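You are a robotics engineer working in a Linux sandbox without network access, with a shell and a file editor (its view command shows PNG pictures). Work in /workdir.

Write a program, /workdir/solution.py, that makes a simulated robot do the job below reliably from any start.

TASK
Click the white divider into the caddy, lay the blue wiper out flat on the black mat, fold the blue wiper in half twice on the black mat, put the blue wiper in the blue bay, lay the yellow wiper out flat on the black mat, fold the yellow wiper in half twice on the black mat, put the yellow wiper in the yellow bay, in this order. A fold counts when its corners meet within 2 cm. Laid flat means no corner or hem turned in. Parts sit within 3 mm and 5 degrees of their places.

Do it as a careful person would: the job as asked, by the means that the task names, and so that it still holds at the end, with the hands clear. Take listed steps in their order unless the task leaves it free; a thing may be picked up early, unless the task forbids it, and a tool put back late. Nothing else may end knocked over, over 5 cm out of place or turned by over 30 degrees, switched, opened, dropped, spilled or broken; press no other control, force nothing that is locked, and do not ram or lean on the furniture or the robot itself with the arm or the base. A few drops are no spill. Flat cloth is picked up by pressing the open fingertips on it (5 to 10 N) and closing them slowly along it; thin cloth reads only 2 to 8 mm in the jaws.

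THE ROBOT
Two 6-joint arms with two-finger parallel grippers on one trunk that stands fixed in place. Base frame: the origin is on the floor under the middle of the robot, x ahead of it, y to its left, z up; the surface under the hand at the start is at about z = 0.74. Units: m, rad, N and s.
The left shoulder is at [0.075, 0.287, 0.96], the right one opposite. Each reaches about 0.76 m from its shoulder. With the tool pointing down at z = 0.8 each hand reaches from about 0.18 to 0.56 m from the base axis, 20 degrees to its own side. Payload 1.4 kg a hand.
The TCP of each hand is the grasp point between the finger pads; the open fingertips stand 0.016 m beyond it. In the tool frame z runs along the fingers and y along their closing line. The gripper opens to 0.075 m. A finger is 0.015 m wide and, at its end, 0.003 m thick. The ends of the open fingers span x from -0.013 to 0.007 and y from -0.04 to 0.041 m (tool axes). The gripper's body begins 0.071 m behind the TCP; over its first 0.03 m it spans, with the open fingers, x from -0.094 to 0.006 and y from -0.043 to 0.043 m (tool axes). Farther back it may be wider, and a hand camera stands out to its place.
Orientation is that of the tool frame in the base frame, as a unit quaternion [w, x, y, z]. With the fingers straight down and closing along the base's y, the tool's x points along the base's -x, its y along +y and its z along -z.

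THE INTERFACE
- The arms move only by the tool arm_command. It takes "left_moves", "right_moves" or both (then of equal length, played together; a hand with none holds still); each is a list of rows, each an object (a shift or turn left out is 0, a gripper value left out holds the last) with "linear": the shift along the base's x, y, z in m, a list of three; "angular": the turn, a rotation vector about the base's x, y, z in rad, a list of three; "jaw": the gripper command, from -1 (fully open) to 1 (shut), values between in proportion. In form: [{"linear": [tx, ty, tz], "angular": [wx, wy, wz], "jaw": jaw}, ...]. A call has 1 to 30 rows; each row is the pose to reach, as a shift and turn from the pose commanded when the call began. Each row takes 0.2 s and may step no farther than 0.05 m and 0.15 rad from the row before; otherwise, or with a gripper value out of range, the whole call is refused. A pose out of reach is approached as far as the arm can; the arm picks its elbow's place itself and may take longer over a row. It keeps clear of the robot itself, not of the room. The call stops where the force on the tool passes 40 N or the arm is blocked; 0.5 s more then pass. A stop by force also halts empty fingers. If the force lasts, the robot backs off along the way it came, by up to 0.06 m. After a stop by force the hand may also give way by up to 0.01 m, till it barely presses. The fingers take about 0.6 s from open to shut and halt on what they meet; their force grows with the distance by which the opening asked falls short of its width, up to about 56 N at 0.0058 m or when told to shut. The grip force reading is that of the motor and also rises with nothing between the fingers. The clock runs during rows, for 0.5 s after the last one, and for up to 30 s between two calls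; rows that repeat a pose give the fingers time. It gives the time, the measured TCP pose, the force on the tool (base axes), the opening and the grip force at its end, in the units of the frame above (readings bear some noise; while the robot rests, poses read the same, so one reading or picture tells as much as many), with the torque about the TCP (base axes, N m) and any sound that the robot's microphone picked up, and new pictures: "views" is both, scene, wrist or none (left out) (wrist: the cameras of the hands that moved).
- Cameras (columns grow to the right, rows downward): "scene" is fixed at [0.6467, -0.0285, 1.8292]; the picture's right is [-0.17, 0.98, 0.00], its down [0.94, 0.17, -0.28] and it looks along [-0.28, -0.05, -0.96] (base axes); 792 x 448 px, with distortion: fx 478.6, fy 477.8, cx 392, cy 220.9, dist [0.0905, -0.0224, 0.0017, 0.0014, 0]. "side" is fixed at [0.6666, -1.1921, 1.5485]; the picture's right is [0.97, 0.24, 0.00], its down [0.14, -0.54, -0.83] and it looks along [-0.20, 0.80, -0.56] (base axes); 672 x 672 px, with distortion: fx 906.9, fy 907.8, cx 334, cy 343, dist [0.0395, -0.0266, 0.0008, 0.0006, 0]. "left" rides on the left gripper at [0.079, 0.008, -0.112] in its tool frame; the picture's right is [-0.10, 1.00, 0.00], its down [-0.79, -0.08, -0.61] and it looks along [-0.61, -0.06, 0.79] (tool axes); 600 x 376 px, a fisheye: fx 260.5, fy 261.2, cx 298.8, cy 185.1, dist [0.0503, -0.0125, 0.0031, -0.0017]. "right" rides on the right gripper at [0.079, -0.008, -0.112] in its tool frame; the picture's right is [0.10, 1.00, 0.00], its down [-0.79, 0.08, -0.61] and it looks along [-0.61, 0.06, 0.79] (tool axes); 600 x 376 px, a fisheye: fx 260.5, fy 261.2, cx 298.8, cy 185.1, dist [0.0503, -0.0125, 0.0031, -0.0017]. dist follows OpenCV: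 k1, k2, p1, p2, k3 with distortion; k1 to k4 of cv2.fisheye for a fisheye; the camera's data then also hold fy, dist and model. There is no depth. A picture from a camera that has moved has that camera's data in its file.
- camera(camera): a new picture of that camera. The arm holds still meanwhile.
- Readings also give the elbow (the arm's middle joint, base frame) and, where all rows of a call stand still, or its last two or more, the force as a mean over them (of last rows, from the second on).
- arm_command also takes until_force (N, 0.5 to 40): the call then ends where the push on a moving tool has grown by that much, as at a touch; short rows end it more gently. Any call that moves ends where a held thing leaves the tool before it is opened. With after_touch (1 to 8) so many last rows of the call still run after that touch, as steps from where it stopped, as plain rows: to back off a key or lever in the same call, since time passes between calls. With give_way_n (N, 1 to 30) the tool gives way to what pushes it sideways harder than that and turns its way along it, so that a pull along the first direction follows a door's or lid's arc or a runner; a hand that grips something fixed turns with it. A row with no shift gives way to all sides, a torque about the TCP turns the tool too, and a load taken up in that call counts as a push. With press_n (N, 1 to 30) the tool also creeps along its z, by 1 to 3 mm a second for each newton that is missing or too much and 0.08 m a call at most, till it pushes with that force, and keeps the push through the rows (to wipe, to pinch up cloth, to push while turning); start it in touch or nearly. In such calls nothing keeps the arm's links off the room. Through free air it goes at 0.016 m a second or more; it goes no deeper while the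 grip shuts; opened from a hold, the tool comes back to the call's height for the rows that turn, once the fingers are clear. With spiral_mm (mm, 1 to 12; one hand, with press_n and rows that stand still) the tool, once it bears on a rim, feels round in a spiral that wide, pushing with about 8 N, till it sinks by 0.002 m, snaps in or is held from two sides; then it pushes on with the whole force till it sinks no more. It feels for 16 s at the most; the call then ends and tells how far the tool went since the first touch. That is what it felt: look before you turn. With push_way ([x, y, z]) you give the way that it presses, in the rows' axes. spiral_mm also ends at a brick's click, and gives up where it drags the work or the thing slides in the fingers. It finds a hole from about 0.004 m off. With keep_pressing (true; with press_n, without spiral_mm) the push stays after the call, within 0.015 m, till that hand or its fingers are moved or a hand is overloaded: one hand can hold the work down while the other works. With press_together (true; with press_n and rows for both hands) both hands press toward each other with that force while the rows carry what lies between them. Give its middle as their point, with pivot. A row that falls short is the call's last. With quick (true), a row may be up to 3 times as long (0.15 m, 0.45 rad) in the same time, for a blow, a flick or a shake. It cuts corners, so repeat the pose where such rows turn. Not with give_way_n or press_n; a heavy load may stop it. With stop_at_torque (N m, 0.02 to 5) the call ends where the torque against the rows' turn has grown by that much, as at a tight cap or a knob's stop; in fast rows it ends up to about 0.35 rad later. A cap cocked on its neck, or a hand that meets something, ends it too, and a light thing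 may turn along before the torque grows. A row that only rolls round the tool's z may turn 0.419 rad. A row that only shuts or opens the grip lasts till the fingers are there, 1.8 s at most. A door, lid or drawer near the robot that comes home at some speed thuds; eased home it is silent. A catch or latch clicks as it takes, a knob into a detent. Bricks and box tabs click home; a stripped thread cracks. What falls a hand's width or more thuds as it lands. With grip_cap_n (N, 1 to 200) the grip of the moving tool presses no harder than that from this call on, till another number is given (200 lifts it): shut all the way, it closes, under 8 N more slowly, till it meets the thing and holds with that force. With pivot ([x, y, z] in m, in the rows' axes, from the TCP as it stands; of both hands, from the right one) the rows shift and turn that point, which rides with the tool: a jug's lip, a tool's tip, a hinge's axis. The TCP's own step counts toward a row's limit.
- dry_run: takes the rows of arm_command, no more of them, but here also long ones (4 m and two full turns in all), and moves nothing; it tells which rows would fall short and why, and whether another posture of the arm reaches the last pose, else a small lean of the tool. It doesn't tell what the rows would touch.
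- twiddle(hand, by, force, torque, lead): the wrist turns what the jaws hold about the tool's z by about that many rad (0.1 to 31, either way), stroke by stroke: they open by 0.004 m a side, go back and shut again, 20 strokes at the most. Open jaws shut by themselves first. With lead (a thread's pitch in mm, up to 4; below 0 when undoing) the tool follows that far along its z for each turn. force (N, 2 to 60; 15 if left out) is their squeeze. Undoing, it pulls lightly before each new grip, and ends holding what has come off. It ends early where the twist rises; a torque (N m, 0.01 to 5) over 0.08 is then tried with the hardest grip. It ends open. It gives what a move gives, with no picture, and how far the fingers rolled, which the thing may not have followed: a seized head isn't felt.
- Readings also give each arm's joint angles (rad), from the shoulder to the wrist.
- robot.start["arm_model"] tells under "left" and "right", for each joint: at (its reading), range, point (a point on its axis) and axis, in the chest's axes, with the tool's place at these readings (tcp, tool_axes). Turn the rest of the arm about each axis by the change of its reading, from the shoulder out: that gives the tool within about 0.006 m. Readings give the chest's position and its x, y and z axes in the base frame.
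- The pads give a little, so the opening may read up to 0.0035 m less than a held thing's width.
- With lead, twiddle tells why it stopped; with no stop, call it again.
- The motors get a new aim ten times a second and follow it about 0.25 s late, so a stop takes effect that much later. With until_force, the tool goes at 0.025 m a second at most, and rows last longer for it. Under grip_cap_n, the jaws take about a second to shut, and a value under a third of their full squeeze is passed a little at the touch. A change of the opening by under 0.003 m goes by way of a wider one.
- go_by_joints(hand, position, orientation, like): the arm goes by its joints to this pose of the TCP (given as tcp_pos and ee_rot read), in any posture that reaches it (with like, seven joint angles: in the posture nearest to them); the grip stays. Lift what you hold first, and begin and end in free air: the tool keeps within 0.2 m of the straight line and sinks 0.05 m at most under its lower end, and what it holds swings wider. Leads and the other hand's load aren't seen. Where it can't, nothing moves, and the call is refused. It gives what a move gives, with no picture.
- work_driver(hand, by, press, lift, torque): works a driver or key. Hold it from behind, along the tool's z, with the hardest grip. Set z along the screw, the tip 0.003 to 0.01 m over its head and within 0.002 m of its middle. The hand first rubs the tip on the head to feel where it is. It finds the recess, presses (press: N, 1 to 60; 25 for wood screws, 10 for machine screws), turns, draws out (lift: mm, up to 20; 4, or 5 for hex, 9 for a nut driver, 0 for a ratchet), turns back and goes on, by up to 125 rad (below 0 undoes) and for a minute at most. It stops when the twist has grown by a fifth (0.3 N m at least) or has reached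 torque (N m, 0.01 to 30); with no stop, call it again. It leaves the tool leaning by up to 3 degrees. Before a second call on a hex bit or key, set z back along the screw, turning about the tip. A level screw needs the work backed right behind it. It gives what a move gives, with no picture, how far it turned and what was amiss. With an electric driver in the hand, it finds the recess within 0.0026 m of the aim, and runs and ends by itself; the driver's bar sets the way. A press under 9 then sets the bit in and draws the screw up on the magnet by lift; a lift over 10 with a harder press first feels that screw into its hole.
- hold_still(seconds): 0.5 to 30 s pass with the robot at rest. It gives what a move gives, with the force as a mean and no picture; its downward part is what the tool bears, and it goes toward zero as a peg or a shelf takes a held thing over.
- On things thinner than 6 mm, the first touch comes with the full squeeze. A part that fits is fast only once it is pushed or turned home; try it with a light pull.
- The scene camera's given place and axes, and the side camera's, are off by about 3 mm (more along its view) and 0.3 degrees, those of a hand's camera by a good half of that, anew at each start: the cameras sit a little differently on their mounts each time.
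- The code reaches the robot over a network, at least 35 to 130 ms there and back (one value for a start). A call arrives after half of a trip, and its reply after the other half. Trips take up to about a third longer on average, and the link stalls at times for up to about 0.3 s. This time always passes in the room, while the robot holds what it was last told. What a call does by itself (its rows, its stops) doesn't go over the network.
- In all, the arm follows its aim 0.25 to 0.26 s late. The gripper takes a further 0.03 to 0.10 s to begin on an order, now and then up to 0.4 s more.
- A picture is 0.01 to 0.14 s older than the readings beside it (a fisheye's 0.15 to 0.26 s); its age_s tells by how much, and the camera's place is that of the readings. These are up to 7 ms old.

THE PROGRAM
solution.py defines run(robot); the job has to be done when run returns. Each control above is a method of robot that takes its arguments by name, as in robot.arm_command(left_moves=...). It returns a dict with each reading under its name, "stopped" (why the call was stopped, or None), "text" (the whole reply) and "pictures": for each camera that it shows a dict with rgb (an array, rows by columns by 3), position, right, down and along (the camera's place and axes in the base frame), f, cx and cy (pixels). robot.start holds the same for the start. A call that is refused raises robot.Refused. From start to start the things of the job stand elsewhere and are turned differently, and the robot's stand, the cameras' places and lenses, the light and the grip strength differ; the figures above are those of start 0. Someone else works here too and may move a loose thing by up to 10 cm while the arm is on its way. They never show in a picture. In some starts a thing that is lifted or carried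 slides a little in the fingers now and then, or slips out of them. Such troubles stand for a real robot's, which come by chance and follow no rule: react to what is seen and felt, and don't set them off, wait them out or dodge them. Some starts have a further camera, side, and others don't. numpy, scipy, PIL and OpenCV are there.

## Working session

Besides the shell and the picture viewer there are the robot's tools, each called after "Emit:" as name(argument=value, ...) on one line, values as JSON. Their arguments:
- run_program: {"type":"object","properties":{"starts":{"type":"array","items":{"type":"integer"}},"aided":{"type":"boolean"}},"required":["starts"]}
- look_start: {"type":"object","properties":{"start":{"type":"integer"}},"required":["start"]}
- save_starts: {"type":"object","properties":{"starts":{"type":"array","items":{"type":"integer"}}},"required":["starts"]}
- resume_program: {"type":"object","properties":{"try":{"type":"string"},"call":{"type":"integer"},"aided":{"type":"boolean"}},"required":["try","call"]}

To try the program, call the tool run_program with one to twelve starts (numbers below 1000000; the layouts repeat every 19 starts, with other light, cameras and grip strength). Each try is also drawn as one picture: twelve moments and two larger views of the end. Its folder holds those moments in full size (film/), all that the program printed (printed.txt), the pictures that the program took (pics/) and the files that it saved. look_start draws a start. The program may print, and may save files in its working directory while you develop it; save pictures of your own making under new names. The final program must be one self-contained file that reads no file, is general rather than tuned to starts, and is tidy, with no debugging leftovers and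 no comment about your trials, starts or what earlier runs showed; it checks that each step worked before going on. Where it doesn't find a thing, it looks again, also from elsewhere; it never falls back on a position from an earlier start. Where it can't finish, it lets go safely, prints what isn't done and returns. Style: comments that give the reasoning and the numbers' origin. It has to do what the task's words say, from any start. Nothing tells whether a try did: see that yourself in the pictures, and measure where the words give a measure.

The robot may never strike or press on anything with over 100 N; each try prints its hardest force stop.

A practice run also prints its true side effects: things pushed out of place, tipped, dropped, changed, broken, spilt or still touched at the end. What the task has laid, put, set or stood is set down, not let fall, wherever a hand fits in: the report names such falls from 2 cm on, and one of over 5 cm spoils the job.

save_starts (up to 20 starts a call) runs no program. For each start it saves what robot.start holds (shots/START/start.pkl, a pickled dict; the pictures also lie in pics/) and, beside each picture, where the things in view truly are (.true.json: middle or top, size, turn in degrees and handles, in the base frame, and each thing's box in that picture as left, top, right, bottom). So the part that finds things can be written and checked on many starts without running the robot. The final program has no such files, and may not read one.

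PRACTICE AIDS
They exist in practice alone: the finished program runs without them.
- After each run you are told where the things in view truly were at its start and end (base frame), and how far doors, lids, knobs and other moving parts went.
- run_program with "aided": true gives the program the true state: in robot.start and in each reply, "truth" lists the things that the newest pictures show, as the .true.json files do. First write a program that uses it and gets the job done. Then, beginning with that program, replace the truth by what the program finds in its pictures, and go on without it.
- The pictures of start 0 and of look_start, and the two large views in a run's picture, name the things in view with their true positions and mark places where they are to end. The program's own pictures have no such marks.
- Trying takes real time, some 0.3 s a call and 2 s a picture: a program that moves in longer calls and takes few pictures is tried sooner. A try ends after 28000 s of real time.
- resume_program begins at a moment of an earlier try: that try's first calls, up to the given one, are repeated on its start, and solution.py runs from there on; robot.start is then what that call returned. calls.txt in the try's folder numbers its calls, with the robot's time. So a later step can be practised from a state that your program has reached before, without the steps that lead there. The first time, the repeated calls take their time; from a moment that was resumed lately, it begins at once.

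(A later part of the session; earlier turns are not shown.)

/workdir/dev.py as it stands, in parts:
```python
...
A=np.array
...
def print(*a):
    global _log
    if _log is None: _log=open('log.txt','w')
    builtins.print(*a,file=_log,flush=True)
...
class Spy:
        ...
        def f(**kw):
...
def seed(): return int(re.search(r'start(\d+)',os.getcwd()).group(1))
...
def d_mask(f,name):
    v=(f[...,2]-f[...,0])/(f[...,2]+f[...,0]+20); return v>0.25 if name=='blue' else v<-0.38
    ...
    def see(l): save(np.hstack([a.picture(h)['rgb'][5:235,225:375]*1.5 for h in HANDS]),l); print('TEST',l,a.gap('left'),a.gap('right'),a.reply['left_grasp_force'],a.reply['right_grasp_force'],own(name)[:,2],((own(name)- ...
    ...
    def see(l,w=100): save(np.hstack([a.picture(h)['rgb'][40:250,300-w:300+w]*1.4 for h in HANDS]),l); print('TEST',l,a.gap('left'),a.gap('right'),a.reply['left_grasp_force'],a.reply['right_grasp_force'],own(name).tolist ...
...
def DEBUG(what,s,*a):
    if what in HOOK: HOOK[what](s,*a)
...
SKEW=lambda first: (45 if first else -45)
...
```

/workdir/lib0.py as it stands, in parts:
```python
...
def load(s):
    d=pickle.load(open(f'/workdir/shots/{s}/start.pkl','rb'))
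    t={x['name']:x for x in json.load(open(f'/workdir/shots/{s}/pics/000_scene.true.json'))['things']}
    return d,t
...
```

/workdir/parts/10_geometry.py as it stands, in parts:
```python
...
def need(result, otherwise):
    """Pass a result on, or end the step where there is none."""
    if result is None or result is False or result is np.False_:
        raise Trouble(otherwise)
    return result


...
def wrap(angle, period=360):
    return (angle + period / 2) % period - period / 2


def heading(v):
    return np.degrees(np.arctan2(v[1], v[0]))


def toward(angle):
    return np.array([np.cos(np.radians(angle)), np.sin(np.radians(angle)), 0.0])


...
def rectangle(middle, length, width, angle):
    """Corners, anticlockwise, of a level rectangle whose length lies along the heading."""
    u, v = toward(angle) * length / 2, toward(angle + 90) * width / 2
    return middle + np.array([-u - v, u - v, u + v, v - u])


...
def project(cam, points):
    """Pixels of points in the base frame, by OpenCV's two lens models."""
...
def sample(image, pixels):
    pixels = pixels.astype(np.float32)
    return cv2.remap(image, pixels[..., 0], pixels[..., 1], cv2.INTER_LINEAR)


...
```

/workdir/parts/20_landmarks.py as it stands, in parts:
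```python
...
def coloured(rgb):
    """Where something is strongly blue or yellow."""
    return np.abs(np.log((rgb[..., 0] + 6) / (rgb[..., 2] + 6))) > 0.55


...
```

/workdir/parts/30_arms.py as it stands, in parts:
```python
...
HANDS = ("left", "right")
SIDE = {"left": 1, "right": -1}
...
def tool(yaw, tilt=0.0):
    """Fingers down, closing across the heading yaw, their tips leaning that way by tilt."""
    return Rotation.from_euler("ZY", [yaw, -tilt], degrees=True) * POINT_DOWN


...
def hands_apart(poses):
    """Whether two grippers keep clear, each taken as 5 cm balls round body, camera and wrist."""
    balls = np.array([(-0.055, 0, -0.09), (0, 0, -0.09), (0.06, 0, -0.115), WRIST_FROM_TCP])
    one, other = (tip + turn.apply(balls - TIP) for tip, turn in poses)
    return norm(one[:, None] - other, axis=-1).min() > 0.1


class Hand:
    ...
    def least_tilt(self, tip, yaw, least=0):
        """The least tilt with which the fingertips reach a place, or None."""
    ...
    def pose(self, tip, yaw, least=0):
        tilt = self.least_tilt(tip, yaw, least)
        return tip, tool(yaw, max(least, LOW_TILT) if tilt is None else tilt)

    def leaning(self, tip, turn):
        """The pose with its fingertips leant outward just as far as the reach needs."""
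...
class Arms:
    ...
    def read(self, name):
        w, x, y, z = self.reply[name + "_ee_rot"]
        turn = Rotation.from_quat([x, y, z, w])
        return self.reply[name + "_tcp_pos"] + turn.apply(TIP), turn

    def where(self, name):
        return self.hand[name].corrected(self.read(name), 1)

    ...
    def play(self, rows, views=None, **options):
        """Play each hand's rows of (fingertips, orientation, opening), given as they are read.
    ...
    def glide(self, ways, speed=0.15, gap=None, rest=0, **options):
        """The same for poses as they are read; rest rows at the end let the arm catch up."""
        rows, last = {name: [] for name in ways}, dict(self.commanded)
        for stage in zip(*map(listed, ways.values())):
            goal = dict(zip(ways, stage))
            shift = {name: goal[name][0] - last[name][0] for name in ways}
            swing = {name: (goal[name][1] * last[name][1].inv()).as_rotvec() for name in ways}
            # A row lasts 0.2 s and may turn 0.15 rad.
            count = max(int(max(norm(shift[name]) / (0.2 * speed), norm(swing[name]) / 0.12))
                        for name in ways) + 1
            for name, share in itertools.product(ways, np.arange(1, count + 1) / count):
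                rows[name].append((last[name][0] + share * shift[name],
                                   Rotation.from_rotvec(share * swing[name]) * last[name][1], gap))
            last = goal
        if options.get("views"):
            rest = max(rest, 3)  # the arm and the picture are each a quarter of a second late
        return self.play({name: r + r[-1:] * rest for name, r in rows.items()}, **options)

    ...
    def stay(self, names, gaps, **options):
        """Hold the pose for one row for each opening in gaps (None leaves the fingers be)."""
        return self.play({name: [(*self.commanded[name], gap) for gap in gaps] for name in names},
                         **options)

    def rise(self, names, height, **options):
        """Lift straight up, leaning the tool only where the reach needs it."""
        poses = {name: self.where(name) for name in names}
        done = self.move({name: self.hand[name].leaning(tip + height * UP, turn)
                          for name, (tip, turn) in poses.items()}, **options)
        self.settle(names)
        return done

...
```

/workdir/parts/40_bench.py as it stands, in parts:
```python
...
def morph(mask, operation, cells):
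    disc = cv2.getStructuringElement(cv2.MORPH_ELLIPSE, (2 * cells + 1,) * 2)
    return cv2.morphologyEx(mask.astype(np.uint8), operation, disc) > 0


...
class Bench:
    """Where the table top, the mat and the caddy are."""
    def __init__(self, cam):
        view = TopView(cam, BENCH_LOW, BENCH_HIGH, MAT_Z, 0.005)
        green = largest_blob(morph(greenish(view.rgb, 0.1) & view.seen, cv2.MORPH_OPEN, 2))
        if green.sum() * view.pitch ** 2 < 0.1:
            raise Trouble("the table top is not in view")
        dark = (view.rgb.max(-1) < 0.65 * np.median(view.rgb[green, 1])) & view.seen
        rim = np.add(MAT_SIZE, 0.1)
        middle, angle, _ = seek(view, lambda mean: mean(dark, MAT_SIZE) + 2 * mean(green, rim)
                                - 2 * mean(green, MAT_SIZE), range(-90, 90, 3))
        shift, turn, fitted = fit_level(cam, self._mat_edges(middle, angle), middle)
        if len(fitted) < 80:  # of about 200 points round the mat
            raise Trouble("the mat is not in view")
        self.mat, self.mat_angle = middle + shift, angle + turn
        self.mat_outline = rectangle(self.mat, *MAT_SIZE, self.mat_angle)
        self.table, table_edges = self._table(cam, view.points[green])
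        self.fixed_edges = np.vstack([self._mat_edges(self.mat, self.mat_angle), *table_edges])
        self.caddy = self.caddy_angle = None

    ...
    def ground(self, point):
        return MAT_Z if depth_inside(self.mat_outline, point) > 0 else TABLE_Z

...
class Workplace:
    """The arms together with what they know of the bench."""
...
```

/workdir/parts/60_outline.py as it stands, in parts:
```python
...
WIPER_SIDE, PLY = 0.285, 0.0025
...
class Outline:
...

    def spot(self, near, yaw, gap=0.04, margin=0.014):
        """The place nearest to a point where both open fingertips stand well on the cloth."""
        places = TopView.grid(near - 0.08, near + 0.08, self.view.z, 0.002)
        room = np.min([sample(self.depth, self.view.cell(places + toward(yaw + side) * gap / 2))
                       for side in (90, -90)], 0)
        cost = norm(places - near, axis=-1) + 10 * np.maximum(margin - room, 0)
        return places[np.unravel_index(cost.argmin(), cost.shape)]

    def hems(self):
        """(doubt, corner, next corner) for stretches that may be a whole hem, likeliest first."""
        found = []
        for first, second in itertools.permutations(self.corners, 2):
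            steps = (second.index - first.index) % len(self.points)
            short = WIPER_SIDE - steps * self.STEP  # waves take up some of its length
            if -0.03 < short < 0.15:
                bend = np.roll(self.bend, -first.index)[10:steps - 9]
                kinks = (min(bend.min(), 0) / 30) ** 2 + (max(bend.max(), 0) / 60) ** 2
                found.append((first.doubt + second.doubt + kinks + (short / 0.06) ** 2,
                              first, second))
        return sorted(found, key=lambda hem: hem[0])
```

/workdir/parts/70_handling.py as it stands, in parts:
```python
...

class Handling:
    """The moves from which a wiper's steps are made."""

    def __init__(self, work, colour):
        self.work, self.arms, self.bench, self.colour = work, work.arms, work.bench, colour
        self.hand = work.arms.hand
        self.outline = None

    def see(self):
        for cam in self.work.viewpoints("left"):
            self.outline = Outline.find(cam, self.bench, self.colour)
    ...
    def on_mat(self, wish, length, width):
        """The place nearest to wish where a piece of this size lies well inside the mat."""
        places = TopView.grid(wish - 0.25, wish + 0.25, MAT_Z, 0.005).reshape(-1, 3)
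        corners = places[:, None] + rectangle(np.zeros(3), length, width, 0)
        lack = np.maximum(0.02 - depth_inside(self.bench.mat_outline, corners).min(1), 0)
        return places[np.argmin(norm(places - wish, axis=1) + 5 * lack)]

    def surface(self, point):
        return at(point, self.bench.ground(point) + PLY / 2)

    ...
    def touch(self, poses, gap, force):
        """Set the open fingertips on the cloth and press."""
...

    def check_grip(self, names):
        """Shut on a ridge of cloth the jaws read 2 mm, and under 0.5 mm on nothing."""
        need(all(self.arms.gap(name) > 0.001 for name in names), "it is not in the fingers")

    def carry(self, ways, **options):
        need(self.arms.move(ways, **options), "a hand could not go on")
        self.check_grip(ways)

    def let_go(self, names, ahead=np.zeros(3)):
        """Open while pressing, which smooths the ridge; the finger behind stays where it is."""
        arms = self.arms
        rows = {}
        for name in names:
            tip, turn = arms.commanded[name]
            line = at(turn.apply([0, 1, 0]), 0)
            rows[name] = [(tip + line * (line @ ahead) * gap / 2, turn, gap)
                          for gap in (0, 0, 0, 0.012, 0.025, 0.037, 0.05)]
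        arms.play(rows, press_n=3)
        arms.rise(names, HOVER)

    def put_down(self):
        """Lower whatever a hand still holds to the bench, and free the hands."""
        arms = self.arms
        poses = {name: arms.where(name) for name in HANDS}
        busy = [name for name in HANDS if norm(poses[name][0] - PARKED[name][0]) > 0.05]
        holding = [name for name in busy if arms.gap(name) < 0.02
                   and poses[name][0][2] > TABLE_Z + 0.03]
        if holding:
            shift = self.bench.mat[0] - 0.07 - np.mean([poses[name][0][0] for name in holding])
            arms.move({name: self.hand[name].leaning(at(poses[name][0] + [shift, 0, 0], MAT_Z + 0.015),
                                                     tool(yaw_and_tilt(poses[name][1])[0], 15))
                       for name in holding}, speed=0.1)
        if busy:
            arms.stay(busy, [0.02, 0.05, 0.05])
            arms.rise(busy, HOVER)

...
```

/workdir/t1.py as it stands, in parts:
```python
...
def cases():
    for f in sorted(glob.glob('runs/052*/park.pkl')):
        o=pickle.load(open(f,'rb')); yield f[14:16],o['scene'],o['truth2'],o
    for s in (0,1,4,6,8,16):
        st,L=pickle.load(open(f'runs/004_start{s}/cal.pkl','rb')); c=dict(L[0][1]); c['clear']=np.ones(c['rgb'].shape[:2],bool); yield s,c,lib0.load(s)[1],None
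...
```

Emit:
resume_program(try="013_start2", call=46, aided=true)

```text
start 2: the program ran to its end; ended at 233 s after 44 calls; force stops 1, the hardest at 40 N; side effects: none; picture: runs/062_start2/film.png
truly, at the start (base frame, m): white divider middle [0.424, -0.333, 0.771], turned 2.0 degrees; blue wiper middle [0.321, 0.248, 0.762], its own corners [[0.276, 0.338, 0.741], [0.282, 0.236, 0.741], [0.331, 0.142, 0.741], [0.39, 0.315, 0.743]], 30% lying open; black mat top [0.47, -0.09, 0.743], turned -90.0 degrees; blue bay top [0.356, -0.46, 0.744], turned -90.0 degrees; yellow wiper middle [0.576, 0.195, 0.758], its own corners [[0.566, 0.26, 0.741], [0.625, 0.181, 0.741], [0.621, 0.081, 0.744], [0.458, 0.233, 0.741]], 33% lying open; yellow bay top [0.544, -0.46, 0.744], turned -90.0 degrees; wiper caddy middle [0.45, -0.46, 0.758], turned -90.0 degrees
truly, at the end (base frame, m): white divider middle [0.424, -0.333, 0.771], turned 2.0 degrees; blue wiper middle [0.352, -0.128, 0.744], its own corners [[0.203, 0.001, 0.728], [0.221, -0.267, 0.75], [0.503, -0.258, 0.748], [0.482, 0.024, 0.744]], 97% lying open; black mat top [0.47, -0.09, 0.743], turned -90.0 degrees; blue bay top [0.356, -0.46, 0.744], turned -90.0 degrees; yellow wiper middle [0.576, 0.195, 0.758], its own corners [[0.566, 0.26, 0.741], [0.625, 0.181, 0.741], [0.621, 0.081, 0.744], [0.458, 0.233, 0.741]], 33% lying open; yellow bay top [0.544, -0.46, 0.744], turned -90.0 degrees; wiper caddy middle [0.45, -0.46, 0.758], turned -90.0 degrees
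```

```bash
cd /workdir && ./lg '06[12]' 220 '>>|rouble|Error|line |TEST|TRUTH' 50
```

```text
15:45:11
TEST 0.028 0.01 10 8 2 [0.0021, 0.0017] [0.0021, 0.0017] [0.789 0.787 0.748 0.744]
   TRUTH blue [[0.264, 0.021, 0.752], [0.271, -0.255, 0.755], [0.55, -0.26, 0.748], [0.549, 0.021, 0.744]] 0.98 0.755
TEST 0.022 0.01 10 8 2 [0.0011, 0.0019] [0.0011, 0.0018] [0.788 0.796 0.748 0.744]
   TRUTH blue [[0.255, 0.017, 0.752], [0.259, -0.257, 0.756], [0.54, -0.261, 0.748], [0.538, 0.021, 0.744]] 0.98 0.756
TEST 0.028 0.01 25 8 2 [0.0025, 0.0023] [0.0025, 0.002] [0.781 0.797 0.748 0.744]
   TRUTH blue [[0.25, 0.021, 0.745], [0.251, -0.252, 0.759], [0.532, -0.263, 0.748], [0.532, 0.019, 0.744]] 0.98 0.759
      >> stopped in row 3 (left hand): the held thing left the tool; the commanded pose is now the measured one
TEST 0.022 0.01 25 8 2 [0.0004, 0.0062] [0.0004, 0.0015] [0.75  0.798 0.748 0.744]
   TRUTH blue [[0.245, 0.016, 0.75], [0.244, -0.255, 0.757], [0.525, -0.266, 0.748], [0.527, 0.016, 0.744]] 0.99 0.757
TEST 0.032 -0.004 10 7 0 [0.0003, 0.0018] [0.0003, 0.0017] [0.749 0.783 0.748 0.744]
   TRUTH blue [[0.235, 0.008, 0.749], [0.235, -0.264, 0.742], [0.51, -0.275, 0.748], [0.521, 0.006, 0.744]] 0.96 0.752
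TEST 0.032 -0.004 25 7 0 [0.0, 0.0016] [0.0, 0.0016] [0.749 0.78  0.748 0.744]
   TRUTH blue [[0.225, 0.005, 0.749], [0.211, -0.264, 0.742], [0.486, -0.288, 0.748], [0.51, -0.007, 0.744]] 0.96 0.753
TEST 0.028 0.01 10 14 0 [0.0019, 0.0019] [0.0019, 0.0018] [0.782 0.788 0.748 0.744]
   TRUTH blue [[0.268, 0.022, 0.748], [0.271, -0.253, 0.752], [0.552, -0.26, 0.748], [0.55, 0.02, 0.744]] 0.97 0.753
TEST 0.028 0.003 10 8 0 [0.0022, 0.0027] [0.0022, 0.0022] [0.779 0.792 0.747 0.744]
   TRUTH blue [[0.262, 0.021, 0.747], [0.273, -0.252, 0.758], [0.547, -0.26, 0.747], [0.544, 0.023, 0.744]] 0.97 0.758
TEST 0.034 0.01 25 8 0 [0.0021, 0.0063] [0.0021, 0.0024] [0.78  0.797 0.747 0.744]
   TRUTH blue [[0.255, 0.021, 0.748], [0.255, -0.248, 0.759], [0.529, -0.268, 0.747], [0.536, 0.013, 0.744]] 0.97 0.759
      >> stopped in row 4 (right hand): the force on the tool passed its limit at 40 N (the readings are from after the stop); the commanded pose is now the measured one
TEST 0.028 0.01 25 12 4 [0.0025, 0.0028] [0.0025, 0.0028] [0.783 0.798 0.747 0.744]
   TRUTH blue [[0.234, 0.021, 0.744], [0.238, -0.252, 0.756], [0.516, -0.265, 0.748], [0.517, 0.017, 0.744]] 0.98 0.756
TEST 0.028 -0.008 10 7 0 [0.0022, 0.0084] [0.0022, 0.002] [0.775 0.791 0.748 0.744]
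   TRUTH blue [[0.225, 0.016, 0.741], [0.228, -0.254, 0.76], [0.51, -0.26, 0.748], [0.505, 0.02, 0.744]] 0.99 0.76
TEST 0.034 -0.008 25 7 0 [0.0001, 0.0022] [0.0001, 0.0022] [0.729 0.778 0.748 0.744]
   TRUTH blue [[0.203, 0.001, 0.728], [0.221, -0.267, 0.75], [0.503, -0.258, 0.748], [0.482, 0.024, 0.744]] 0.97 0.751
91 233.1 s arm_command
90 232.5 s arm_command
```

View /workdir/tmp/a.png

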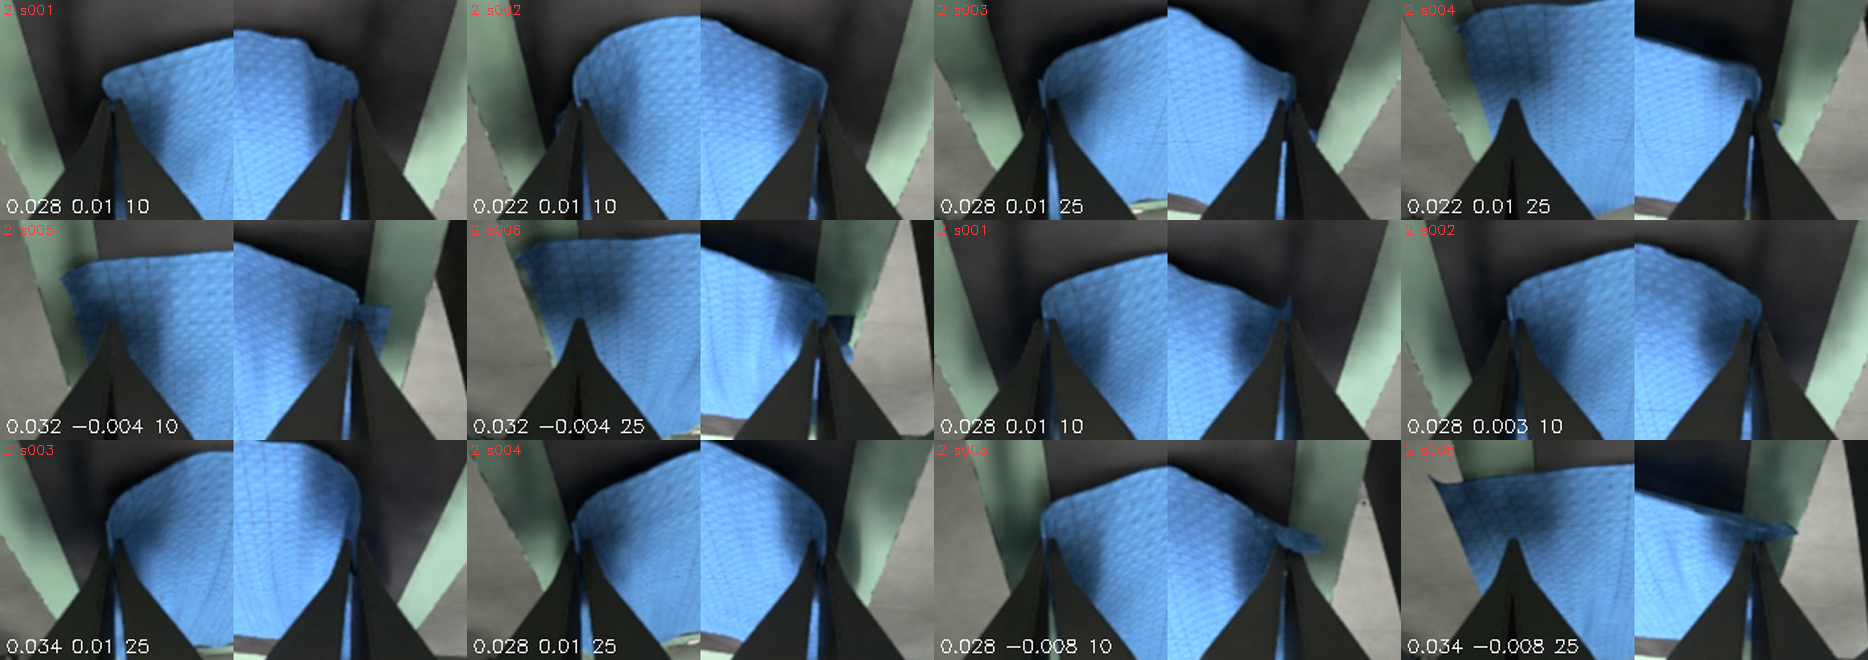

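```bash
cd /workdir && python3 - <<'E'
p='parts/70_handling.py'; s=open(p).read()
s=s.replace('''

class Handling:''','''BITE = 0.028  # of a hem, this much makes a loop that holds, yet springs flat when let go


def lean(turn, way, angle):
    """The orientation with the wrist swung toward the heading way."""
    return Rotation.from_rotvec(toward(way + 90) * np.radians(angle)) * turn


class Scoop:
    """A grip on an edge: one finger pins the cloth, the other sweeps the edge up against it."""

    def __init__(self, pin, out, yaw, tilt, bite=BITE):
        self.pin, self.out, self.yaw, self.tilt = pin, out, yaw, tilt
        self.gap = bite + 0.012
        # Rolled by 2 degrees, the sweeping finger stands a ply lower than the other.
        self.pose = pin + toward(out) * self.gap / 2, lean(tool(yaw, tilt), out, 2)


class Handling:''',1)
a=s.index('    def check_grip'); 
s=s[:a]+'''    def scoop(self, grips, hold=0.0, force=8):
        arms, rows = self.arms, {}
        self.touch({name: grip.pose for name, grip in grips.items()},
                   {name: grip.gap for name, grip in grips.items()}, force)
        for name, grip in grips.items():
            tip, turn = arms.commanded[name]
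            rows[name] = [(tip - toward(grip.out) * 0.45 * (grip.gap - gap), turn, gap)
                          for gap in (*np.linspace(grip.gap, hold, 6)[1:], hold)]
        arms.play(rows, press_n=force)
        self.check_grip(grips)

'''+s[a:]
a=s.index('    def let_go'); b=s.index('    def put_down')
s=s[:a]+'''    def let_go(self, names):
        self.arms.stay(names, [0.025, 0.05, 0.05])
        self.arms.rise(names, 0.05)

'''+s[b:]
s=s.replace("self.arms.gap(name) > 0.001 for","self.arms.gap(name) > 0.0008 for")
open(p,'w').write(s)
p='parts/30_arms.py'; s=open(p).read()
s=s.replace('''        for stage in zip(*map(listed''','''        gaps = gap if isinstance(gap, dict) else dict.fromkeys(ways, gap)
        for stage in zip(*map(listed''').replace('''                                   Rotation.from_rotvec(share * swing[name]) * last[name][1], gap))''','''                                   Rotation.from_rotvec(share * swing[name]) * last[name][1],
                                   gaps[name]))''')
s=s.replace("axis=-1).min() > 0.1\n","axis=-1).min() > 0.12\n").replace("as 5 cm balls","as 6 cm balls")
open(p,'w').write(s)
p='parts/60_outline.py'; s=open(p).read()
a=s.index('    def spot('); b=s.index('    def hems(')
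s=s[:a]+s[b:]
open(p,'w').write(s)
E
cat > parts/75_flat.py <<'E'
class LayFlat(Handling):
    """Hang the wiper from the two ends of a hem, draw it out over the mat, and smooth it."""

    RELEASE = 0.028  # let go this high, a held hem has room to uncurl; the rest lies already

    def __init__(self, work, colour):
        super().__init__(work, colour)
        # Between the hands, and so far out that they can face each other clear of the trunk.
        self.place = self.on_mat(np.array([0.45, 0.0, MAT_Z]), WIPER_SIDE, WIPER_SIDE)

    def corner_grips(self, name, corner):
        """The scoops with which a hand can take a corner: over either edge, or over its tip."""
        for skew, bite, aside in ((-45, BITE, -0.016), (0, 0.036, 0), (45, BITE, 0.016)):
            out = corner.inward + 180 + skew
            pin = self.surface(corner.tip - toward(out) * bite + toward(out + 90) * aside)
            if self.bench.ground(pin + toward(out) * (bite + 0.02)) < self.bench.ground(pin):
                continue  # the sweeping finger would catch on the mat's edge
            for yaw, least in itertools.product((wrap(out + 90), wrap(out - 90)), (10, 20, 30)):
                tilt = self.hand[name].least_tilt(pin + toward(out) * 0.02, yaw, least)
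                if tilt is not None:
                    yield Scoop(pin, out, yaw, tilt, bite)

    def hem_grips(self, first, second):
        """For each hand (scoop, yaw once spread, distance from its corner along the hem), or None."""
        ends = sorted([(first, first.inward - 45), (second, second.inward + 45)],
                      key=lambda end: -end[0].tip[1])
        if ends[0][0].tip[1] - ends[1][0].tip[1] < 0.1:
            return None
        options = [[(grip, wrap(grip.yaw - hem - 90 * SIDE[name]),
                     (grip.pin - corner.tip) @ toward(hem))
                    for grip in self.corner_grips(name, corner)
                    if -1 < wrap(grip.yaw - hem) * SIDE[name] < 91]
                   for name, (corner, hem) in zip(HANDS, ends)]
        pairs = [pair for pair in itertools.product(*options)
                 if hands_apart(grip.pose for grip, _, _ in pair)]
        # Hands that face each other hold the cloth in its own plane, so it hangs without pleats.
        best = min(pairs, key=lambda pair: sum(grip.tilt - abs(yaw) for grip, yaw, _ in pair),
                   default=None)
        return best and dict(zip(HANDS, best))

    def hang(self, held):
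        grips = {name: grip for name, (grip, _, _) in held.items()}
        left, right = (grips[name].pin for name in HANDS)
        way = toward(0 if np.cross(left - right, self.outline.middle - right)[2] > 0 else 180)
        drop = WIPER_SIDE - 0.02  # what hangs below the fingertips
        end = self.place + way * (drop - WIPER_SIDE / 2)

        def path(*stations):
            return {name: [self.hand[name].leaning(
                end + toward(90 * SIDE[name]) * (WIPER_SIDE / 2 - used) - way * back + UP * height,
                tool(yaw, 10)) for back, height in stations] for name, (_, yaw, used) in held.items()}

        print("TEST hang", [(round(yaw), round(grip.tilt)) for grip, yaw, _ in held.values()])
        self.scoop(grips)
        self.carry({name: (grip.pin + 0.05 * UP, grip.pose[1]) for name, grip in grips.items()},
                   speed=0.1)
        above = (end - self.outline.middle) @ way
        self.carry(path((above, 0.15), (above, drop + 0.03), (drop + 0.04, drop + 0.025)), speed=0.1,
                   rest=4)
        DEBUG("hung", self)
        self.carry(path((drop - 0.02, drop - 0.02), (0.03, 0.04), (0, self.RELEASE)), speed=0.08)
        self.let_go(HANDS)

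    def tow(self, first, second):
        """Tow it by one corner, so that the hem trails across the mat between the hands."""
        options = []
        for (corner, other), side, name in itertools.product(((first, second), (second, first)),
                                                             (1, -1), HANDS):
            pull = heading(corner.tip - self.outline.middle)
            turn = wrap(90 * side - heading(corner.tip - other.tip))
            goal = self.place - [0.03, 0, 0] + 0.11 * toward(pull + turn)
            via = goal - 0.13 * toward(pull + turn)
            course = heading(mix(via, goal, 0.5) - corner.tip)
            for grip in self.corner_grips(name, corner):
                stations = [(grip.pin, grip.yaw), (via, grip.yaw + 0.7 * turn), (goal, grip.yaw + turn)]
                tilts = [self.hand[name].least_tilt(*station) for station in stations]
                if None not in tilts:
                    cost = (abs(wrap(course - pull)) + abs(wrap(pull + turn - course)) / 2 + grip.tilt
                            + max(tilts) + abs(wrap(grip.out - corner.inward - 180 - SKEW(corner is first))))
                    options.append((cost, name, grip, stations))
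        _, name, grip, stations = min(need(options or None, "no corner is within reach"),
                                      key=lambda option: option[0])
        self.scoop({name: grip})
        self.carry({name: [self.hand[name].pose(place + 0.02 * UP, yaw) for place, yaw in stations]},
                   speed=0.1)
        self.let_go([name])


E
sed -i '/^SKEW=/d' dev.py; echo 'SKEW=lambda first: 0 if seed()%4<2 else (45 if first else -45)' >> dev.py; sed -i 's/o.share>0.95/o.share>0.96/' solution.py; python3 -c "import dev"
```

```text
(no output)
```

Emit:
run_program(starts=[19,20,21,22,24,26,28,30], aided=true)

```text
start 19: the program ran to its end; ended at 6 s after 2 calls; force stops 0; side effects: none; picture: runs/063_start19/film.png
truly, at the start (base frame, m): white divider middle [0.473, -0.329, 0.771], turned -3.0 degrees; blue wiper middle [0.311, 0.233, 0.759], its own corners [[0.251, 0.325, 0.741], [0.273, 0.221, 0.741], [0.31, 0.146, 0.741], [0.39, 0.306, 0.743]], 31% lying open; black mat top [0.47, -0.09, 0.743], turned -90.0 degrees; blue bay top [0.356, -0.46, 0.744], turned -90.0 degrees; yellow wiper middle [0.608, 0.206, 0.757], its own corners [[0.574, 0.253, 0.741], [0.655, 0.202, 0.741], [0.692, 0.13, 0.741], [0.486, 0.208, 0.741]], 33% lying open; yellow bay top [0.544, -0.46, 0.744], turned -90.0 degrees; wiper caddy middle [0.45, -0.46, 0.758], turned -90.0 degrees
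truly, at the end (base frame, m): white divider middle [0.473, -0.329, 0.771], turned -3.0 degrees; blue wiper middle [0.311, 0.233, 0.759], its own corners [[0.251, 0.325, 0.741], [0.273, 0.221, 0.741], [0.31, 0.146, 0.741], [0.39, 0.306, 0.743]], 31% lying open; black mat top [0.47, -0.09, 0.743], turned -90.0 degrees; blue bay top [0.356, -0.46, 0.744], turned -90.0 degrees; yellow wiper middle [0.608, 0.206, 0.757], its own corners [[0.574, 0.253, 0.741], [0.655, 0.202, 0.741], [0.692, 0.13, 0.741], [0.486, 0.208, 0.741]], 33% lying open; yellow bay top [0.544, -0.46, 0.744], turned -90.0 degrees; wiper caddy middle [0.45, -0.46, 0.758], turned -90.0 degrees; folded blue t-shirt middle [0.452, 0.801, 0.769], turned -89.0 degrees; folded blue t-shirt middle [0.46, 0.792, 0.749], turned -91.0 degrees
EXC

start 20: the program ran to its end; ended at 6 s after 2 calls; force stops 0; side effects: none; picture: runs/063_start20/film.png
truly, at the start (base frame, m): white divider middle [0.438, -0.227, 0.771], turned 1.0 degrees; blue wiper middle [0.395, 0.321, 0.76], its own corners [[0.341, 0.409, 0.741], [0.361, 0.308, 0.741], [0.394, 0.225, 0.741], [0.461, 0.392, 0.743]], 31% lying open; black mat top [0.52, 0.01, 0.743], turned -90.0 degrees; blue bay top [0.406, -0.36, 0.744], turned -90.0 degrees; yellow wiper middle [0.654, 0.312, 0.756], its own corners [[0.636, 0.361, 0.741], [0.703, 0.306, 0.741], [0.707, 0.198, 0.75], [0.52, 0.35, 0.741]], 36% lying open; yellow bay top [0.594, -0.36, 0.744], turned -90.0 degrees; wiper caddy middle [0.5, -0.36, 0.758], turned -90.0 degrees
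truly, at the end (base frame, m): white divider middle [0.438, -0.227, 0.771], turned 1.0 degrees; blue wiper middle [0.395, 0.321, 0.76], its own corners [[0.341, 0.409, 0.741], [0.361, 0.308, 0.741], [0.394, 0.225, 0.741], [0.461, 0.392, 0.743]], 31% lying open; black mat top [0.52, 0.01, 0.743], turned -90.0 degrees; blue bay top [0.406, -0.36, 0.744], turned -90.0 degrees; yellow wiper middle [0.654, 0.312, 0.756], its own corners [[0.636, 0.361, 0.741], [0.703, 0.306, 0.741], [0.707, 0.198, 0.75], [0.52, 0.35, 0.741]], 36% lying open; yellow bay top [0.594, -0.36, 0.744], turned -90.0 degrees
EXC

start 21: the program ran to its end; ended at 6 s after 2 calls; force stops 0; side effects: none; picture: runs/063_start21/film.png
truly, at the start (base frame, m): white divider middle [0.424, -0.333, 0.771], turned 2.0 degrees; blue wiper middle [0.321, 0.248, 0.762], its own corners [[0.276, 0.338, 0.741], [0.282, 0.236, 0.741], [0.331, 0.142, 0.741], [0.39, 0.315, 0.743]], 30% lying open; black mat top [0.47, -0.09, 0.743], turned -90.0 degrees; blue bay top [0.356, -0.46, 0.744], turned -90.0 degrees; yellow wiper middle [0.576, 0.195, 0.758], its own corners [[0.566, 0.26, 0.741], [0.625, 0.181, 0.741], [0.621, 0.081, 0.744], [0.458, 0.233, 0.741]], 33% lying open; yellow bay top [0.544, -0.46, 0.744], turned -90.0 degrees; wiper caddy middle [0.45, -0.46, 0.758], turned -90.0 degrees
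truly, at the end (base frame, m): white divider middle [0.424, -0.333, 0.771], turned 2.0 degrees; blue wiper middle [0.321, 0.248, 0.762], its own corners [[0.276, 0.338, 0.741], [0.282, 0.236, 0.741], [0.331, 0.142, 0.741], [0.39, 0.315, 0.743]], 30% lying open; black mat top [0.47, -0.09, 0.743], turned -90.0 degrees; blue bay top [0.356, -0.46, 0.744], turned -90.0 degrees; yellow wiper middle [0.576, 0.195, 0.758], its own corners [[0.566, 0.26, 0.741], [0.625, 0.181, 0.741], [0.621, 0.081, 0.744], [0.458, 0.233, 0.741]], 33% lying open; yellow bay top [0.544, -0.46, 0.744], turned -90.0 degrees; wiper caddy middle [0.45, -0.46, 0.758], turned -90.0 degrees; folded blue t-shirt middle [0.452, 0.801, 0.769], turned -89.0 degrees; folded blue t-shirt middle [0.46, 0.792, 0.749], turned -91.0 degrees
EXC

start 22: the program ran to its end; ended at 7 s after 2 calls; force stops 0; side effects: none; picture: runs/063_start22/film.png
truly, at the start (base frame, m): white divider middle [0.37, -0.37, 0.771], turned 0.0 degrees; blue wiper middle [0.247, 0.204, 0.76], its own corners [[0.194, 0.272, 0.741], [0.202, 0.175, 0.741], [0.285, 0.087, 0.741], [0.32, 0.271, 0.743]], 30% lying open; black mat top [0.42, -0.14, 0.743], turned -90.0 degrees; blue bay top [0.306, -0.51, 0.744], turned -90.0 degrees; yellow wiper middle [0.544, 0.17, 0.757], its own corners [[0.505, 0.233, 0.741], [0.6, 0.185, 0.741], [0.614, 0.068, 0.748], [0.411, 0.177, 0.741]], 36% lying open; yellow bay top [0.494, -0.51, 0.744], turned -90.0 degrees; wiper caddy middle [0.4, -0.51, 0.758], turned -90.0 degrees
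truly, at the end (base frame, m): white divider middle [0.37, -0.37, 0.771], turned 0.0 degrees; blue wiper middle [0.247, 0.204, 0.76], its own corners [[0.194, 0.272, 0.741], [0.202, 0.175, 0.741], [0.285, 0.087, 0.741], [0.32, 0.271, 0.743]], 30% lying open; black mat top [0.42, -0.14, 0.743], turned -90.0 degrees; blue bay top [0.306, -0.51, 0.744], turned -90.0 degrees; yellow wiper middle [0.544, 0.17, 0.757], its own corners [[0.505, 0.233, 0.741], [0.6, 0.185, 0.741], [0.614, 0.068, 0.748], [0.411, 0.177, 0.741]], 36% lying open; yellow bay top [0.494, -0.51, 0.744], turned -90.0 degrees; wiper caddy middle [0.4, -0.51, 0.758], turned -90.0 degrees; folded blue t-shirt middle [0.402, 0.751, 0.769], turned -89.0 degrees; folded blue t-shirt middle [0.41, 0.742, 0.749], turned -91.0 degrees
EXC

start 24: the program ran to its end; ended at 6 s after 2 calls; force stops 0; side effects: none; picture: runs/063_start24/film.png
truly, at the start (base frame, m): white divider middle [0.347, -0.28, 0.771], turned 1.0 degrees; blue wiper middle [0.259, 0.297, 0.759], its own corners [[0.196, 0.389, 0.741], [0.236, 0.291, 0.741], [0.297, 0.195, 0.741], [0.31, 0.388, 0.743]], 31% lying open; black mat top [0.42, -0.04, 0.743], turned -90.0 degrees; blue bay top [0.306, -0.41, 0.744], turned -90.0 degrees; yellow wiper middle [0.544, 0.201, 0.758], its own corners [[0.528, 0.255, 0.746], [0.593, 0.209, 0.741], [0.62, 0.108, 0.745], [0.427, 0.216, 0.741]], 33% lying open; yellow bay top [0.494, -0.41, 0.744], turned -90.0 degrees; wiper caddy middle [0.4, -0.41, 0.758], turned -90.0 degrees
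truly, at the end (base frame, m): white divider middle [0.347, -0.28, 0.771], turned 1.0 degrees; blue wiper middle [0.259, 0.297, 0.759], its own corners [[0.196, 0.389, 0.741], [0.236, 0.291, 0.741], [0.297, 0.195, 0.741], [0.31, 0.388, 0.743]], 31% lying open; black mat top [0.42, -0.04, 0.743], turned -90.0 degrees; blue bay top [0.306, -0.41, 0.744], turned -90.0 degrees; yellow wiper middle [0.544, 0.201, 0.758], its own corners [[0.528, 0.255, 0.746], [0.593, 0.209, 0.741], [0.62, 0.108, 0.745], [0.427, 0.216, 0.741]], 33% lying open; yellow bay top [0.494, -0.41, 0.744], turned -90.0 degrees; wiper caddy middle [0.4, -0.41, 0.758], turned -90.0 degrees; folded blue t-shirt middle [0.402, 0.851, 0.769], turned -89.0 degrees; folded blue t-shirt middle [0.41, 0.842, 0.749], turned -91.0 degrees
EXC

start 26: the program ran to its end; ended at 6 s after 2 calls; force stops 0; side effects: none; picture: runs/063_start26/film.png
truly, at the start (base frame, m): white divider middle [0.396, -0.275, 0.771], turned 0.0 degrees; blue wiper middle [0.325, 0.29, 0.763], its own corners [[0.246, 0.356, 0.741], [0.298, 0.286, 0.741], [0.316, 0.213, 0.741], [0.419, 0.348, 0.744]], 26% lying open; black mat top [0.47, -0.04, 0.743], turned -90.0 degrees; blue bay top [0.356, -0.41, 0.744], turned -90.0 degrees; yellow wiper middle [0.635, 0.287, 0.757], its own corners [[0.626, 0.358, 0.741], [0.681, 0.268, 0.741], [0.664, 0.173, 0.745], [0.512, 0.341, 0.741]], 35% lying open; yellow bay top [0.544, -0.41, 0.744], turned -90.0 degrees; wiper caddy middle [0.45, -0.41, 0.758], turned -90.0 degrees
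truly, at the end (base frame, m): white divider middle [0.396, -0.275, 0.771], turned 0.0 degrees; blue wiper middle [0.325, 0.29, 0.763], its own corners [[0.246, 0.356, 0.741], [0.298, 0.286, 0.741], [0.316, 0.213, 0.741], [0.419, 0.348, 0.744]], 26% lying open; black mat top [0.47, -0.04, 0.743], turned -90.0 degrees; blue bay top [0.356, -0.41, 0.744], turned -90.0 degrees; yellow wiper middle [0.635, 0.287, 0.757], its own corners [[0.626, 0.358, 0.741], [0.681, 0.268, 0.741], [0.664, 0.173, 0.745], [0.512, 0.341, 0.741]], 35% lying open; yellow bay top [0.544, -0.41, 0.744], turned -90.0 degrees; wiper caddy middle [0.45, -0.41, 0.758], turned -90.0 degrees
EXC

start 28: the program ran to its end; ended at 6 s after 2 calls; force stops 0; side effects: none; picture: runs/063_start28/film.png
truly, at the start (base frame, m): white divider middle [0.377, -0.279, 0.771], turned -4.0 degrees; blue wiper middle [0.295, 0.271, 0.76], its own corners [[0.241, 0.359, 0.741], [0.261, 0.258, 0.741], [0.294, 0.175, 0.741], [0.361, 0.342, 0.743]], 31% lying open; black mat top [0.42, -0.04, 0.743], turned -90.0 degrees; blue bay top [0.306, -0.41, 0.744], turned -90.0 degrees; yellow wiper middle [0.573, 0.25, 0.757], its own corners [[0.564, 0.323, 0.741], [0.629, 0.239, 0.741], [0.614, 0.137, 0.744], [0.459, 0.299, 0.741]], 35% lying open; yellow bay top [0.494, -0.41, 0.744], turned -90.0 degrees; wiper caddy middle [0.4, -0.41, 0.758], turned -90.0 degrees
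truly, at the end (base frame, m): white divider middle [0.377, -0.279, 0.771], turned -4.0 degrees; blue wiper middle [0.295, 0.271, 0.76], its own corners [[0.241, 0.359, 0.741], [0.261, 0.258, 0.741], [0.294, 0.175, 0.741], [0.361, 0.342, 0.743]], 31% lying open; black mat top [0.42, -0.04, 0.743], turned -90.0 degrees; blue bay top [0.306, -0.41, 0.744], turned -90.0 degrees; yellow wiper middle [0.573, 0.25, 0.757], its own corners [[0.564, 0.323, 0.741], [0.629, 0.239, 0.741], [0.614, 0.137, 0.744], [0.459, 0.299, 0.741]], 35% lying open; yellow bay top [0.494, -0.41, 0.744], turned -90.0 degrees; wiper caddy middle [0.4, -0.41, 0.758], turned -90.0 degrees; folded blue t-shirt middle [0.402, 0.851, 0.769], turned -89.0 degrees; folded blue t-shirt middle [0.41, 0.842, 0.749], turned -91.0 degrees
EXC

start 30: the program ran to its end; ended at 6 s after 2 calls; force stops 0; side effects: none; picture: runs/063_start30/film.png
truly, at the start (base frame, m): white divider middle [0.37, -0.22, 0.771], turned 0.0 degrees; blue wiper middle [0.295, 0.321, 0.76], its own corners [[0.241, 0.409, 0.741], [0.261, 0.308, 0.741], [0.294, 0.225, 0.741], [0.361, 0.392, 0.743]], 31% lying open; black mat top [0.42, 0.01, 0.743], turned -90.0 degrees; blue bay top [0.306, -0.36, 0.744], turned -90.0 degrees; yellow wiper middle [0.557, 0.359, 0.758], its own corners [[0.553, 0.424, 0.742], [0.609, 0.351, 0.741], [0.625, 0.281, 0.741], [0.429, 0.354, 0.741]], 32% lying open; yellow bay top [0.494, -0.36, 0.744], turned -90.0 degrees; wiper caddy middle [0.4, -0.36, 0.758], turned -90.0 degrees
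truly, at the end (base frame, m): white divider middle [0.37, -0.22, 0.771], turned 0.0 degrees; blue wiper middle [0.295, 0.321, 0.76], its own corners [[0.241, 0.409, 0.741], [0.261, 0.308, 0.741], [0.294, 0.225, 0.741], [0.361, 0.392, 0.743]], 31% lying open; black mat top [0.42, 0.01, 0.743], turned -90.0 degrees; blue bay top [0.306, -0.36, 0.744], turned -90.0 degrees; yellow wiper middle [0.557, 0.359, 0.758], its own corners [[0.553, 0.424, 0.742], [0.609, 0.351, 0.741], [0.625, 0.281, 0.741], [0.429, 0.354, 0.741]], 32% lying open; yellow bay top [0.494, -0.36, 0.744], turned -90.0 degrees; wiper caddy middle [0.4, -0.36, 0.758], turned -90.0 degrees
EXC
```

```bash
cd /workdir && ./lg 063 216 '>>|rouble|Error|line |TEST hang' 40
```

```text
15:46:35
  File "/workdir/dev.py", line 36, in g
  File "solution.py", line 6, in run
KeyError: 63
  File "/workdir/dev.py", line 36, in g
  File "solution.py", line 6, in run
KeyError: 63
  File "/workdir/dev.py", line 36, in g
  File "solution.py", line 6, in run
KeyError: 63
  File "/workdir/dev.py", line 36, in g
  File "solution.py", line 6, in run
KeyError: 63
  File "/workdir/dev.py", line 36, in g
  File "solution.py", line 6, in run
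KeyError: 63
  File "/workdir/dev.py", line 36, in g
  File "solution.py", line 6, in run
KeyError: 63
  File "/workdir/dev.py", line 36, in g
  File "solution.py", line 6, in run
KeyError: 63
  File "/workdir/dev.py", line 36, in g
  File "solution.py", line 6, in run
KeyError: 63
2 6.3 s camera
2 6.0 s camera
2 6.4 s camera
2 6.7 s camera
2 6.1 s camera
2 6.2 s camera
2 6.3 s camera
2 6.3 s camera
```

View /workdir/tmp/a.png

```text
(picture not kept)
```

```bash
cd /workdir && cat > mock.py <<'E'
"""Offline smoke test: python3 mock.py [case index] [start number]; the world never changes."""
import sys,os,pickle,importlib.util,numpy as np,cv2,glob
from scipy.spatial.transform import Rotation as Ro
sys.path.insert(0,'/workdir'); import dev; from dev import *; from builtins import print
k=int(sys.argv[1]) if len(sys.argv)>1 else 0
s,c,T,b=pickle.load(open('/workdir/tmp/cases.pkl','rb'))[k]; s=int(s)
nxt=max(int(os.path.basename(d)[:3]) for d in glob.glob('/workdir/runs/[0-9]*'))+1
d='/workdir/tmp/%03d_start%d'%(nxt,s); os.system('rm -rf /workdir/tmp/*_start*'); os.makedirs(d); os.chdir(d)
st=pickle.load(open('/workdir/shots/%d/start.pkl'%(s%19),'rb'))
if len(sys.argv)>2: # draw a blue rectangle: x,y,length,width,angle
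    x,y,l,w,an=map(float,sys.argv[2].split(',')); im=c['rgb'].copy(); im[morph(d_mask(im,'blue'),cv2.MORPH_DILATE,2)&(np.arange(im.shape[1])>400)]=(140,170,150)
    R=rectangle(A([x,y,.745]),l,w,an); cv2.fillConvexPoly(im,(project(c,R)*16).astype(np.int32),(50,100,170),shift=4); c=dict(c,rgb=cv2.GaussianBlur(im,(0,0),0.8)); T['blue wiper']['own_corners']=R.tolist()
class Mock:
    Refused=RuntimeError
    def __init__(m): m.start=dict(st,truth=list(T.values())); m.r=dict(st); m.n=0
    def pic(m,n):
        if n not in HANDS: return dict(c) if n=='scene' else dict(st['pictures'].get(n,c))
        def pose(r): w,x,y,z=r[n+'_ee_rot']; return A(r[n+'_tcp_pos']),Ro.from_quat([x,y,z,w])
        c0=st['pictures'][n]; (p0,R0),(p,R)=pose(st),pose(m.r); D=R*R0.inv(); o=dict(c0,position=p+D.apply(c0['position']-p0),**{a:D.apply(c0[a]) for a in('right','down','along')})
        v,u=np.mgrid[:376,:600]; x=(u-o['cx'])/o['f']; y=(v-o['cy'])/o['fy']; r=np.hypot(x,y)+1e-9; t=np.linspace(0,1.5,99); K=o['dist']; th=np.interp(r,t*(1+K[0]*t**2+K[1]*t**4+K[2]*t**6+K[3]*t**8),t)
        ray=(np.sin(th)*x/r)[...,None]*o['right']+(np.sin(th)*y/r)[...,None]*o['down']+np.cos(th)[...,None]*o['along']
        o['rgb']=sample(c['rgb'],project(c,o['position']+ray*((0.743-o['position'][2])/np.minimum(ray[...,2],-0.05))[...,None])); return o
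    def out(m,P): m.n+=1; assert m.n<int(os.environ.get('N',70)),'ENOUGH'; return dict(m.r,pictures={n:m.pic(n) for n in P},stopped=None,text='',truth=list(T.values()))
    def camera(m,camera): return m.out([camera])
    def arm_command(m,views=None,**kw):
        H=[h for h in HANDS if h+'_moves' in kw]; assert len({len(kw[h+'_moves']) for h in H})==1
        for h in H:
            M=kw[h+'_moves']; assert len(M)<=30; l=np.zeros(3); Q=Ro.identity()
            for r in M:
                S=Ro.from_rotvec(r['angular']); assert norm(r['linear']-l)<=0.05 and (S*Q.inv()).magnitude()<=0.15,'step'; l=A(r['linear']); Q=S
                if 'jaw' in r: m.r[h+'_finger_gap']=max((1-r['jaw'])*0.0375,0.002); m.r[h+'_grasp_force']=10*(r['jaw']>0.7)
            w,x,y,z=m.r[h+'_ee_rot']; x,y,z,w=(Q*Ro.from_quat([x,y,z,w])).as_quat(); m.r[h+'_ee_rot']=[w,x,y,z]; m.r[h+'_tcp_pos']=(m.r[h+'_tcp_pos']+l).round(4).tolist()
        return m.out((H if views in('wrist','both') else [])+(['scene'] if views in('scene','both') else []))
sp=importlib.util.spec_from_file_location('sol','/workdir/solution.py'); mod=importlib.util.module_from_spec(sp); sp.loader.exec_module(mod); t0=time.time(); mod.run(Mock())
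os.system("grep -E 'TEST|Error|line ' log.txt | grep -v still | cut -c1-150 | tail -%s"%os.environ.get('T',8)); print('mock done %.0fs'%(time.time()-t0))
E
cat > solution.py <<'E'
import sys; sys.path.insert(0,'/workdir')
from dev import *
@guard
def run(robot):
    w=Workplace(robot); f=LayFlat(w,'yellow' if seed()%2 else 'blue')
    for k in range(5):
        try:
            o=f.see()
            if o.share>0.96 or k==4: break
            L=[(d,p,q,f.hem_grips(p,q)) for d,p,q in o.hems()[:6]]; d,p,q,g=min(L,key=lambda x:x[0]+4*(x[3] is None))
            if g: f.hang(g)
            else: f.tow(p,q)
        except Trouble as t: print('TEST trouble',t); f.put_down()
E
python3 mock.py 0; python3 mock.py 1 0.45,0,0.25,0.28,10
```

```text
mock done 7s
  File "/workdir/dev.py", line 36, in g
  File "/workdir/solution.py", line 5, in run
  File "/workdir/parts/40_bench.py", line 160, in __init__
  File "/workdir/parts/40_bench.py", line 71, in __init__
EXC
mock done 1s
```

```bash
cd /workdir && tail -3 tmp/*_start*/log.txt; sed -i 's/c=dict(c,rgb=cv2.GaussianBlur(im,(0,0),0.8))/c=dict(c,rgb=im)/' mock.py; python3 mock.py 0 0.45,-0.06,0.25,0.28,10;  python3 mock.py 1 0.45,0,0.25,0.28,10
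```

```text
    raise Trouble("the mat is not in view")
dev.Trouble: the mat is not in view

  File "/workdir/dev.py", line 36, in g
  File "/workdir/solution.py", line 5, in run
  File "/workdir/parts/40_bench.py", line 160, in __init__
  File "/workdir/parts/40_bench.py", line 71, in __init__
EXC
mock done 1s
  File "/workdir/dev.py", line 36, in g
  File "/workdir/solution.py", line 5, in run
  File "/workdir/parts/40_bench.py", line 160, in __init__
  File "/workdir/parts/40_bench.py", line 71, in __init__
EXC
mock done 1s
```

```bash
cd /workdir && python3 - <<'E'
p='parts/40_bench.py'; s=open(p).read()
s=s.replace('''        rim = np.add''','''        dark = np.where(coloured(view.rgb), 0.7, dark)  # a wiper may be lying on it
        rim = np.add''')
open(p,'w').write(s)
E
python3 mock.py 0 0.45,-0.06,0.25,0.28,10;  python3 mock.py 1 0.45,0,0.25,0.28,10; python3 - <<'E'
from dev import *
from builtins import print
for s,c,T,b in pickle.load(open('tmp/cases.pkl','rb')): print(((Bench(c).mat-b.mat)*1e3).round(1)[:2],end=' ')
E
```

```text
mock done 7s
TEST hang [(0, 10), (90, 10)]
TEST hang [(0, 10), (90, 10)]
TEST hang [(0, 10), (90, 10)]
TEST hang [(0, 10), (90, 10)]
mock done 9s
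[0. 0.] [0. 0.] [0. 0.] [0. 0.] [-0. -0.] [0. 0.] [0. 0.] [0. 0.] [0. 0.] [-0. -0.] [0. 0.] [0. 0.] [0. 0.] [0. 0.] [0. 0.] [0. 0.] [0. 0.] [0. 0.] 
```

```bash
cd /workdir && sed -i 's/key=lambda x:x\[0\]+4\*(x\[3\] is None))/key=lambda x:x[0]+(6 if x[3] is None else sum(g.tilt+80-abs(y) for g,y,_ in x[3].values())\/70))/' solution.py; python3 mock.py 1 0.45,0,0.25,0.28,10
```

```text
TEST hang [(-90, 10), (45, 20)]
TEST hang [(-90, 10), (45, 18)]
TEST hang [(-90, 10), (45, 18)]
TEST hang [(-90, 10), (45, 18)]
mock done 8s
```

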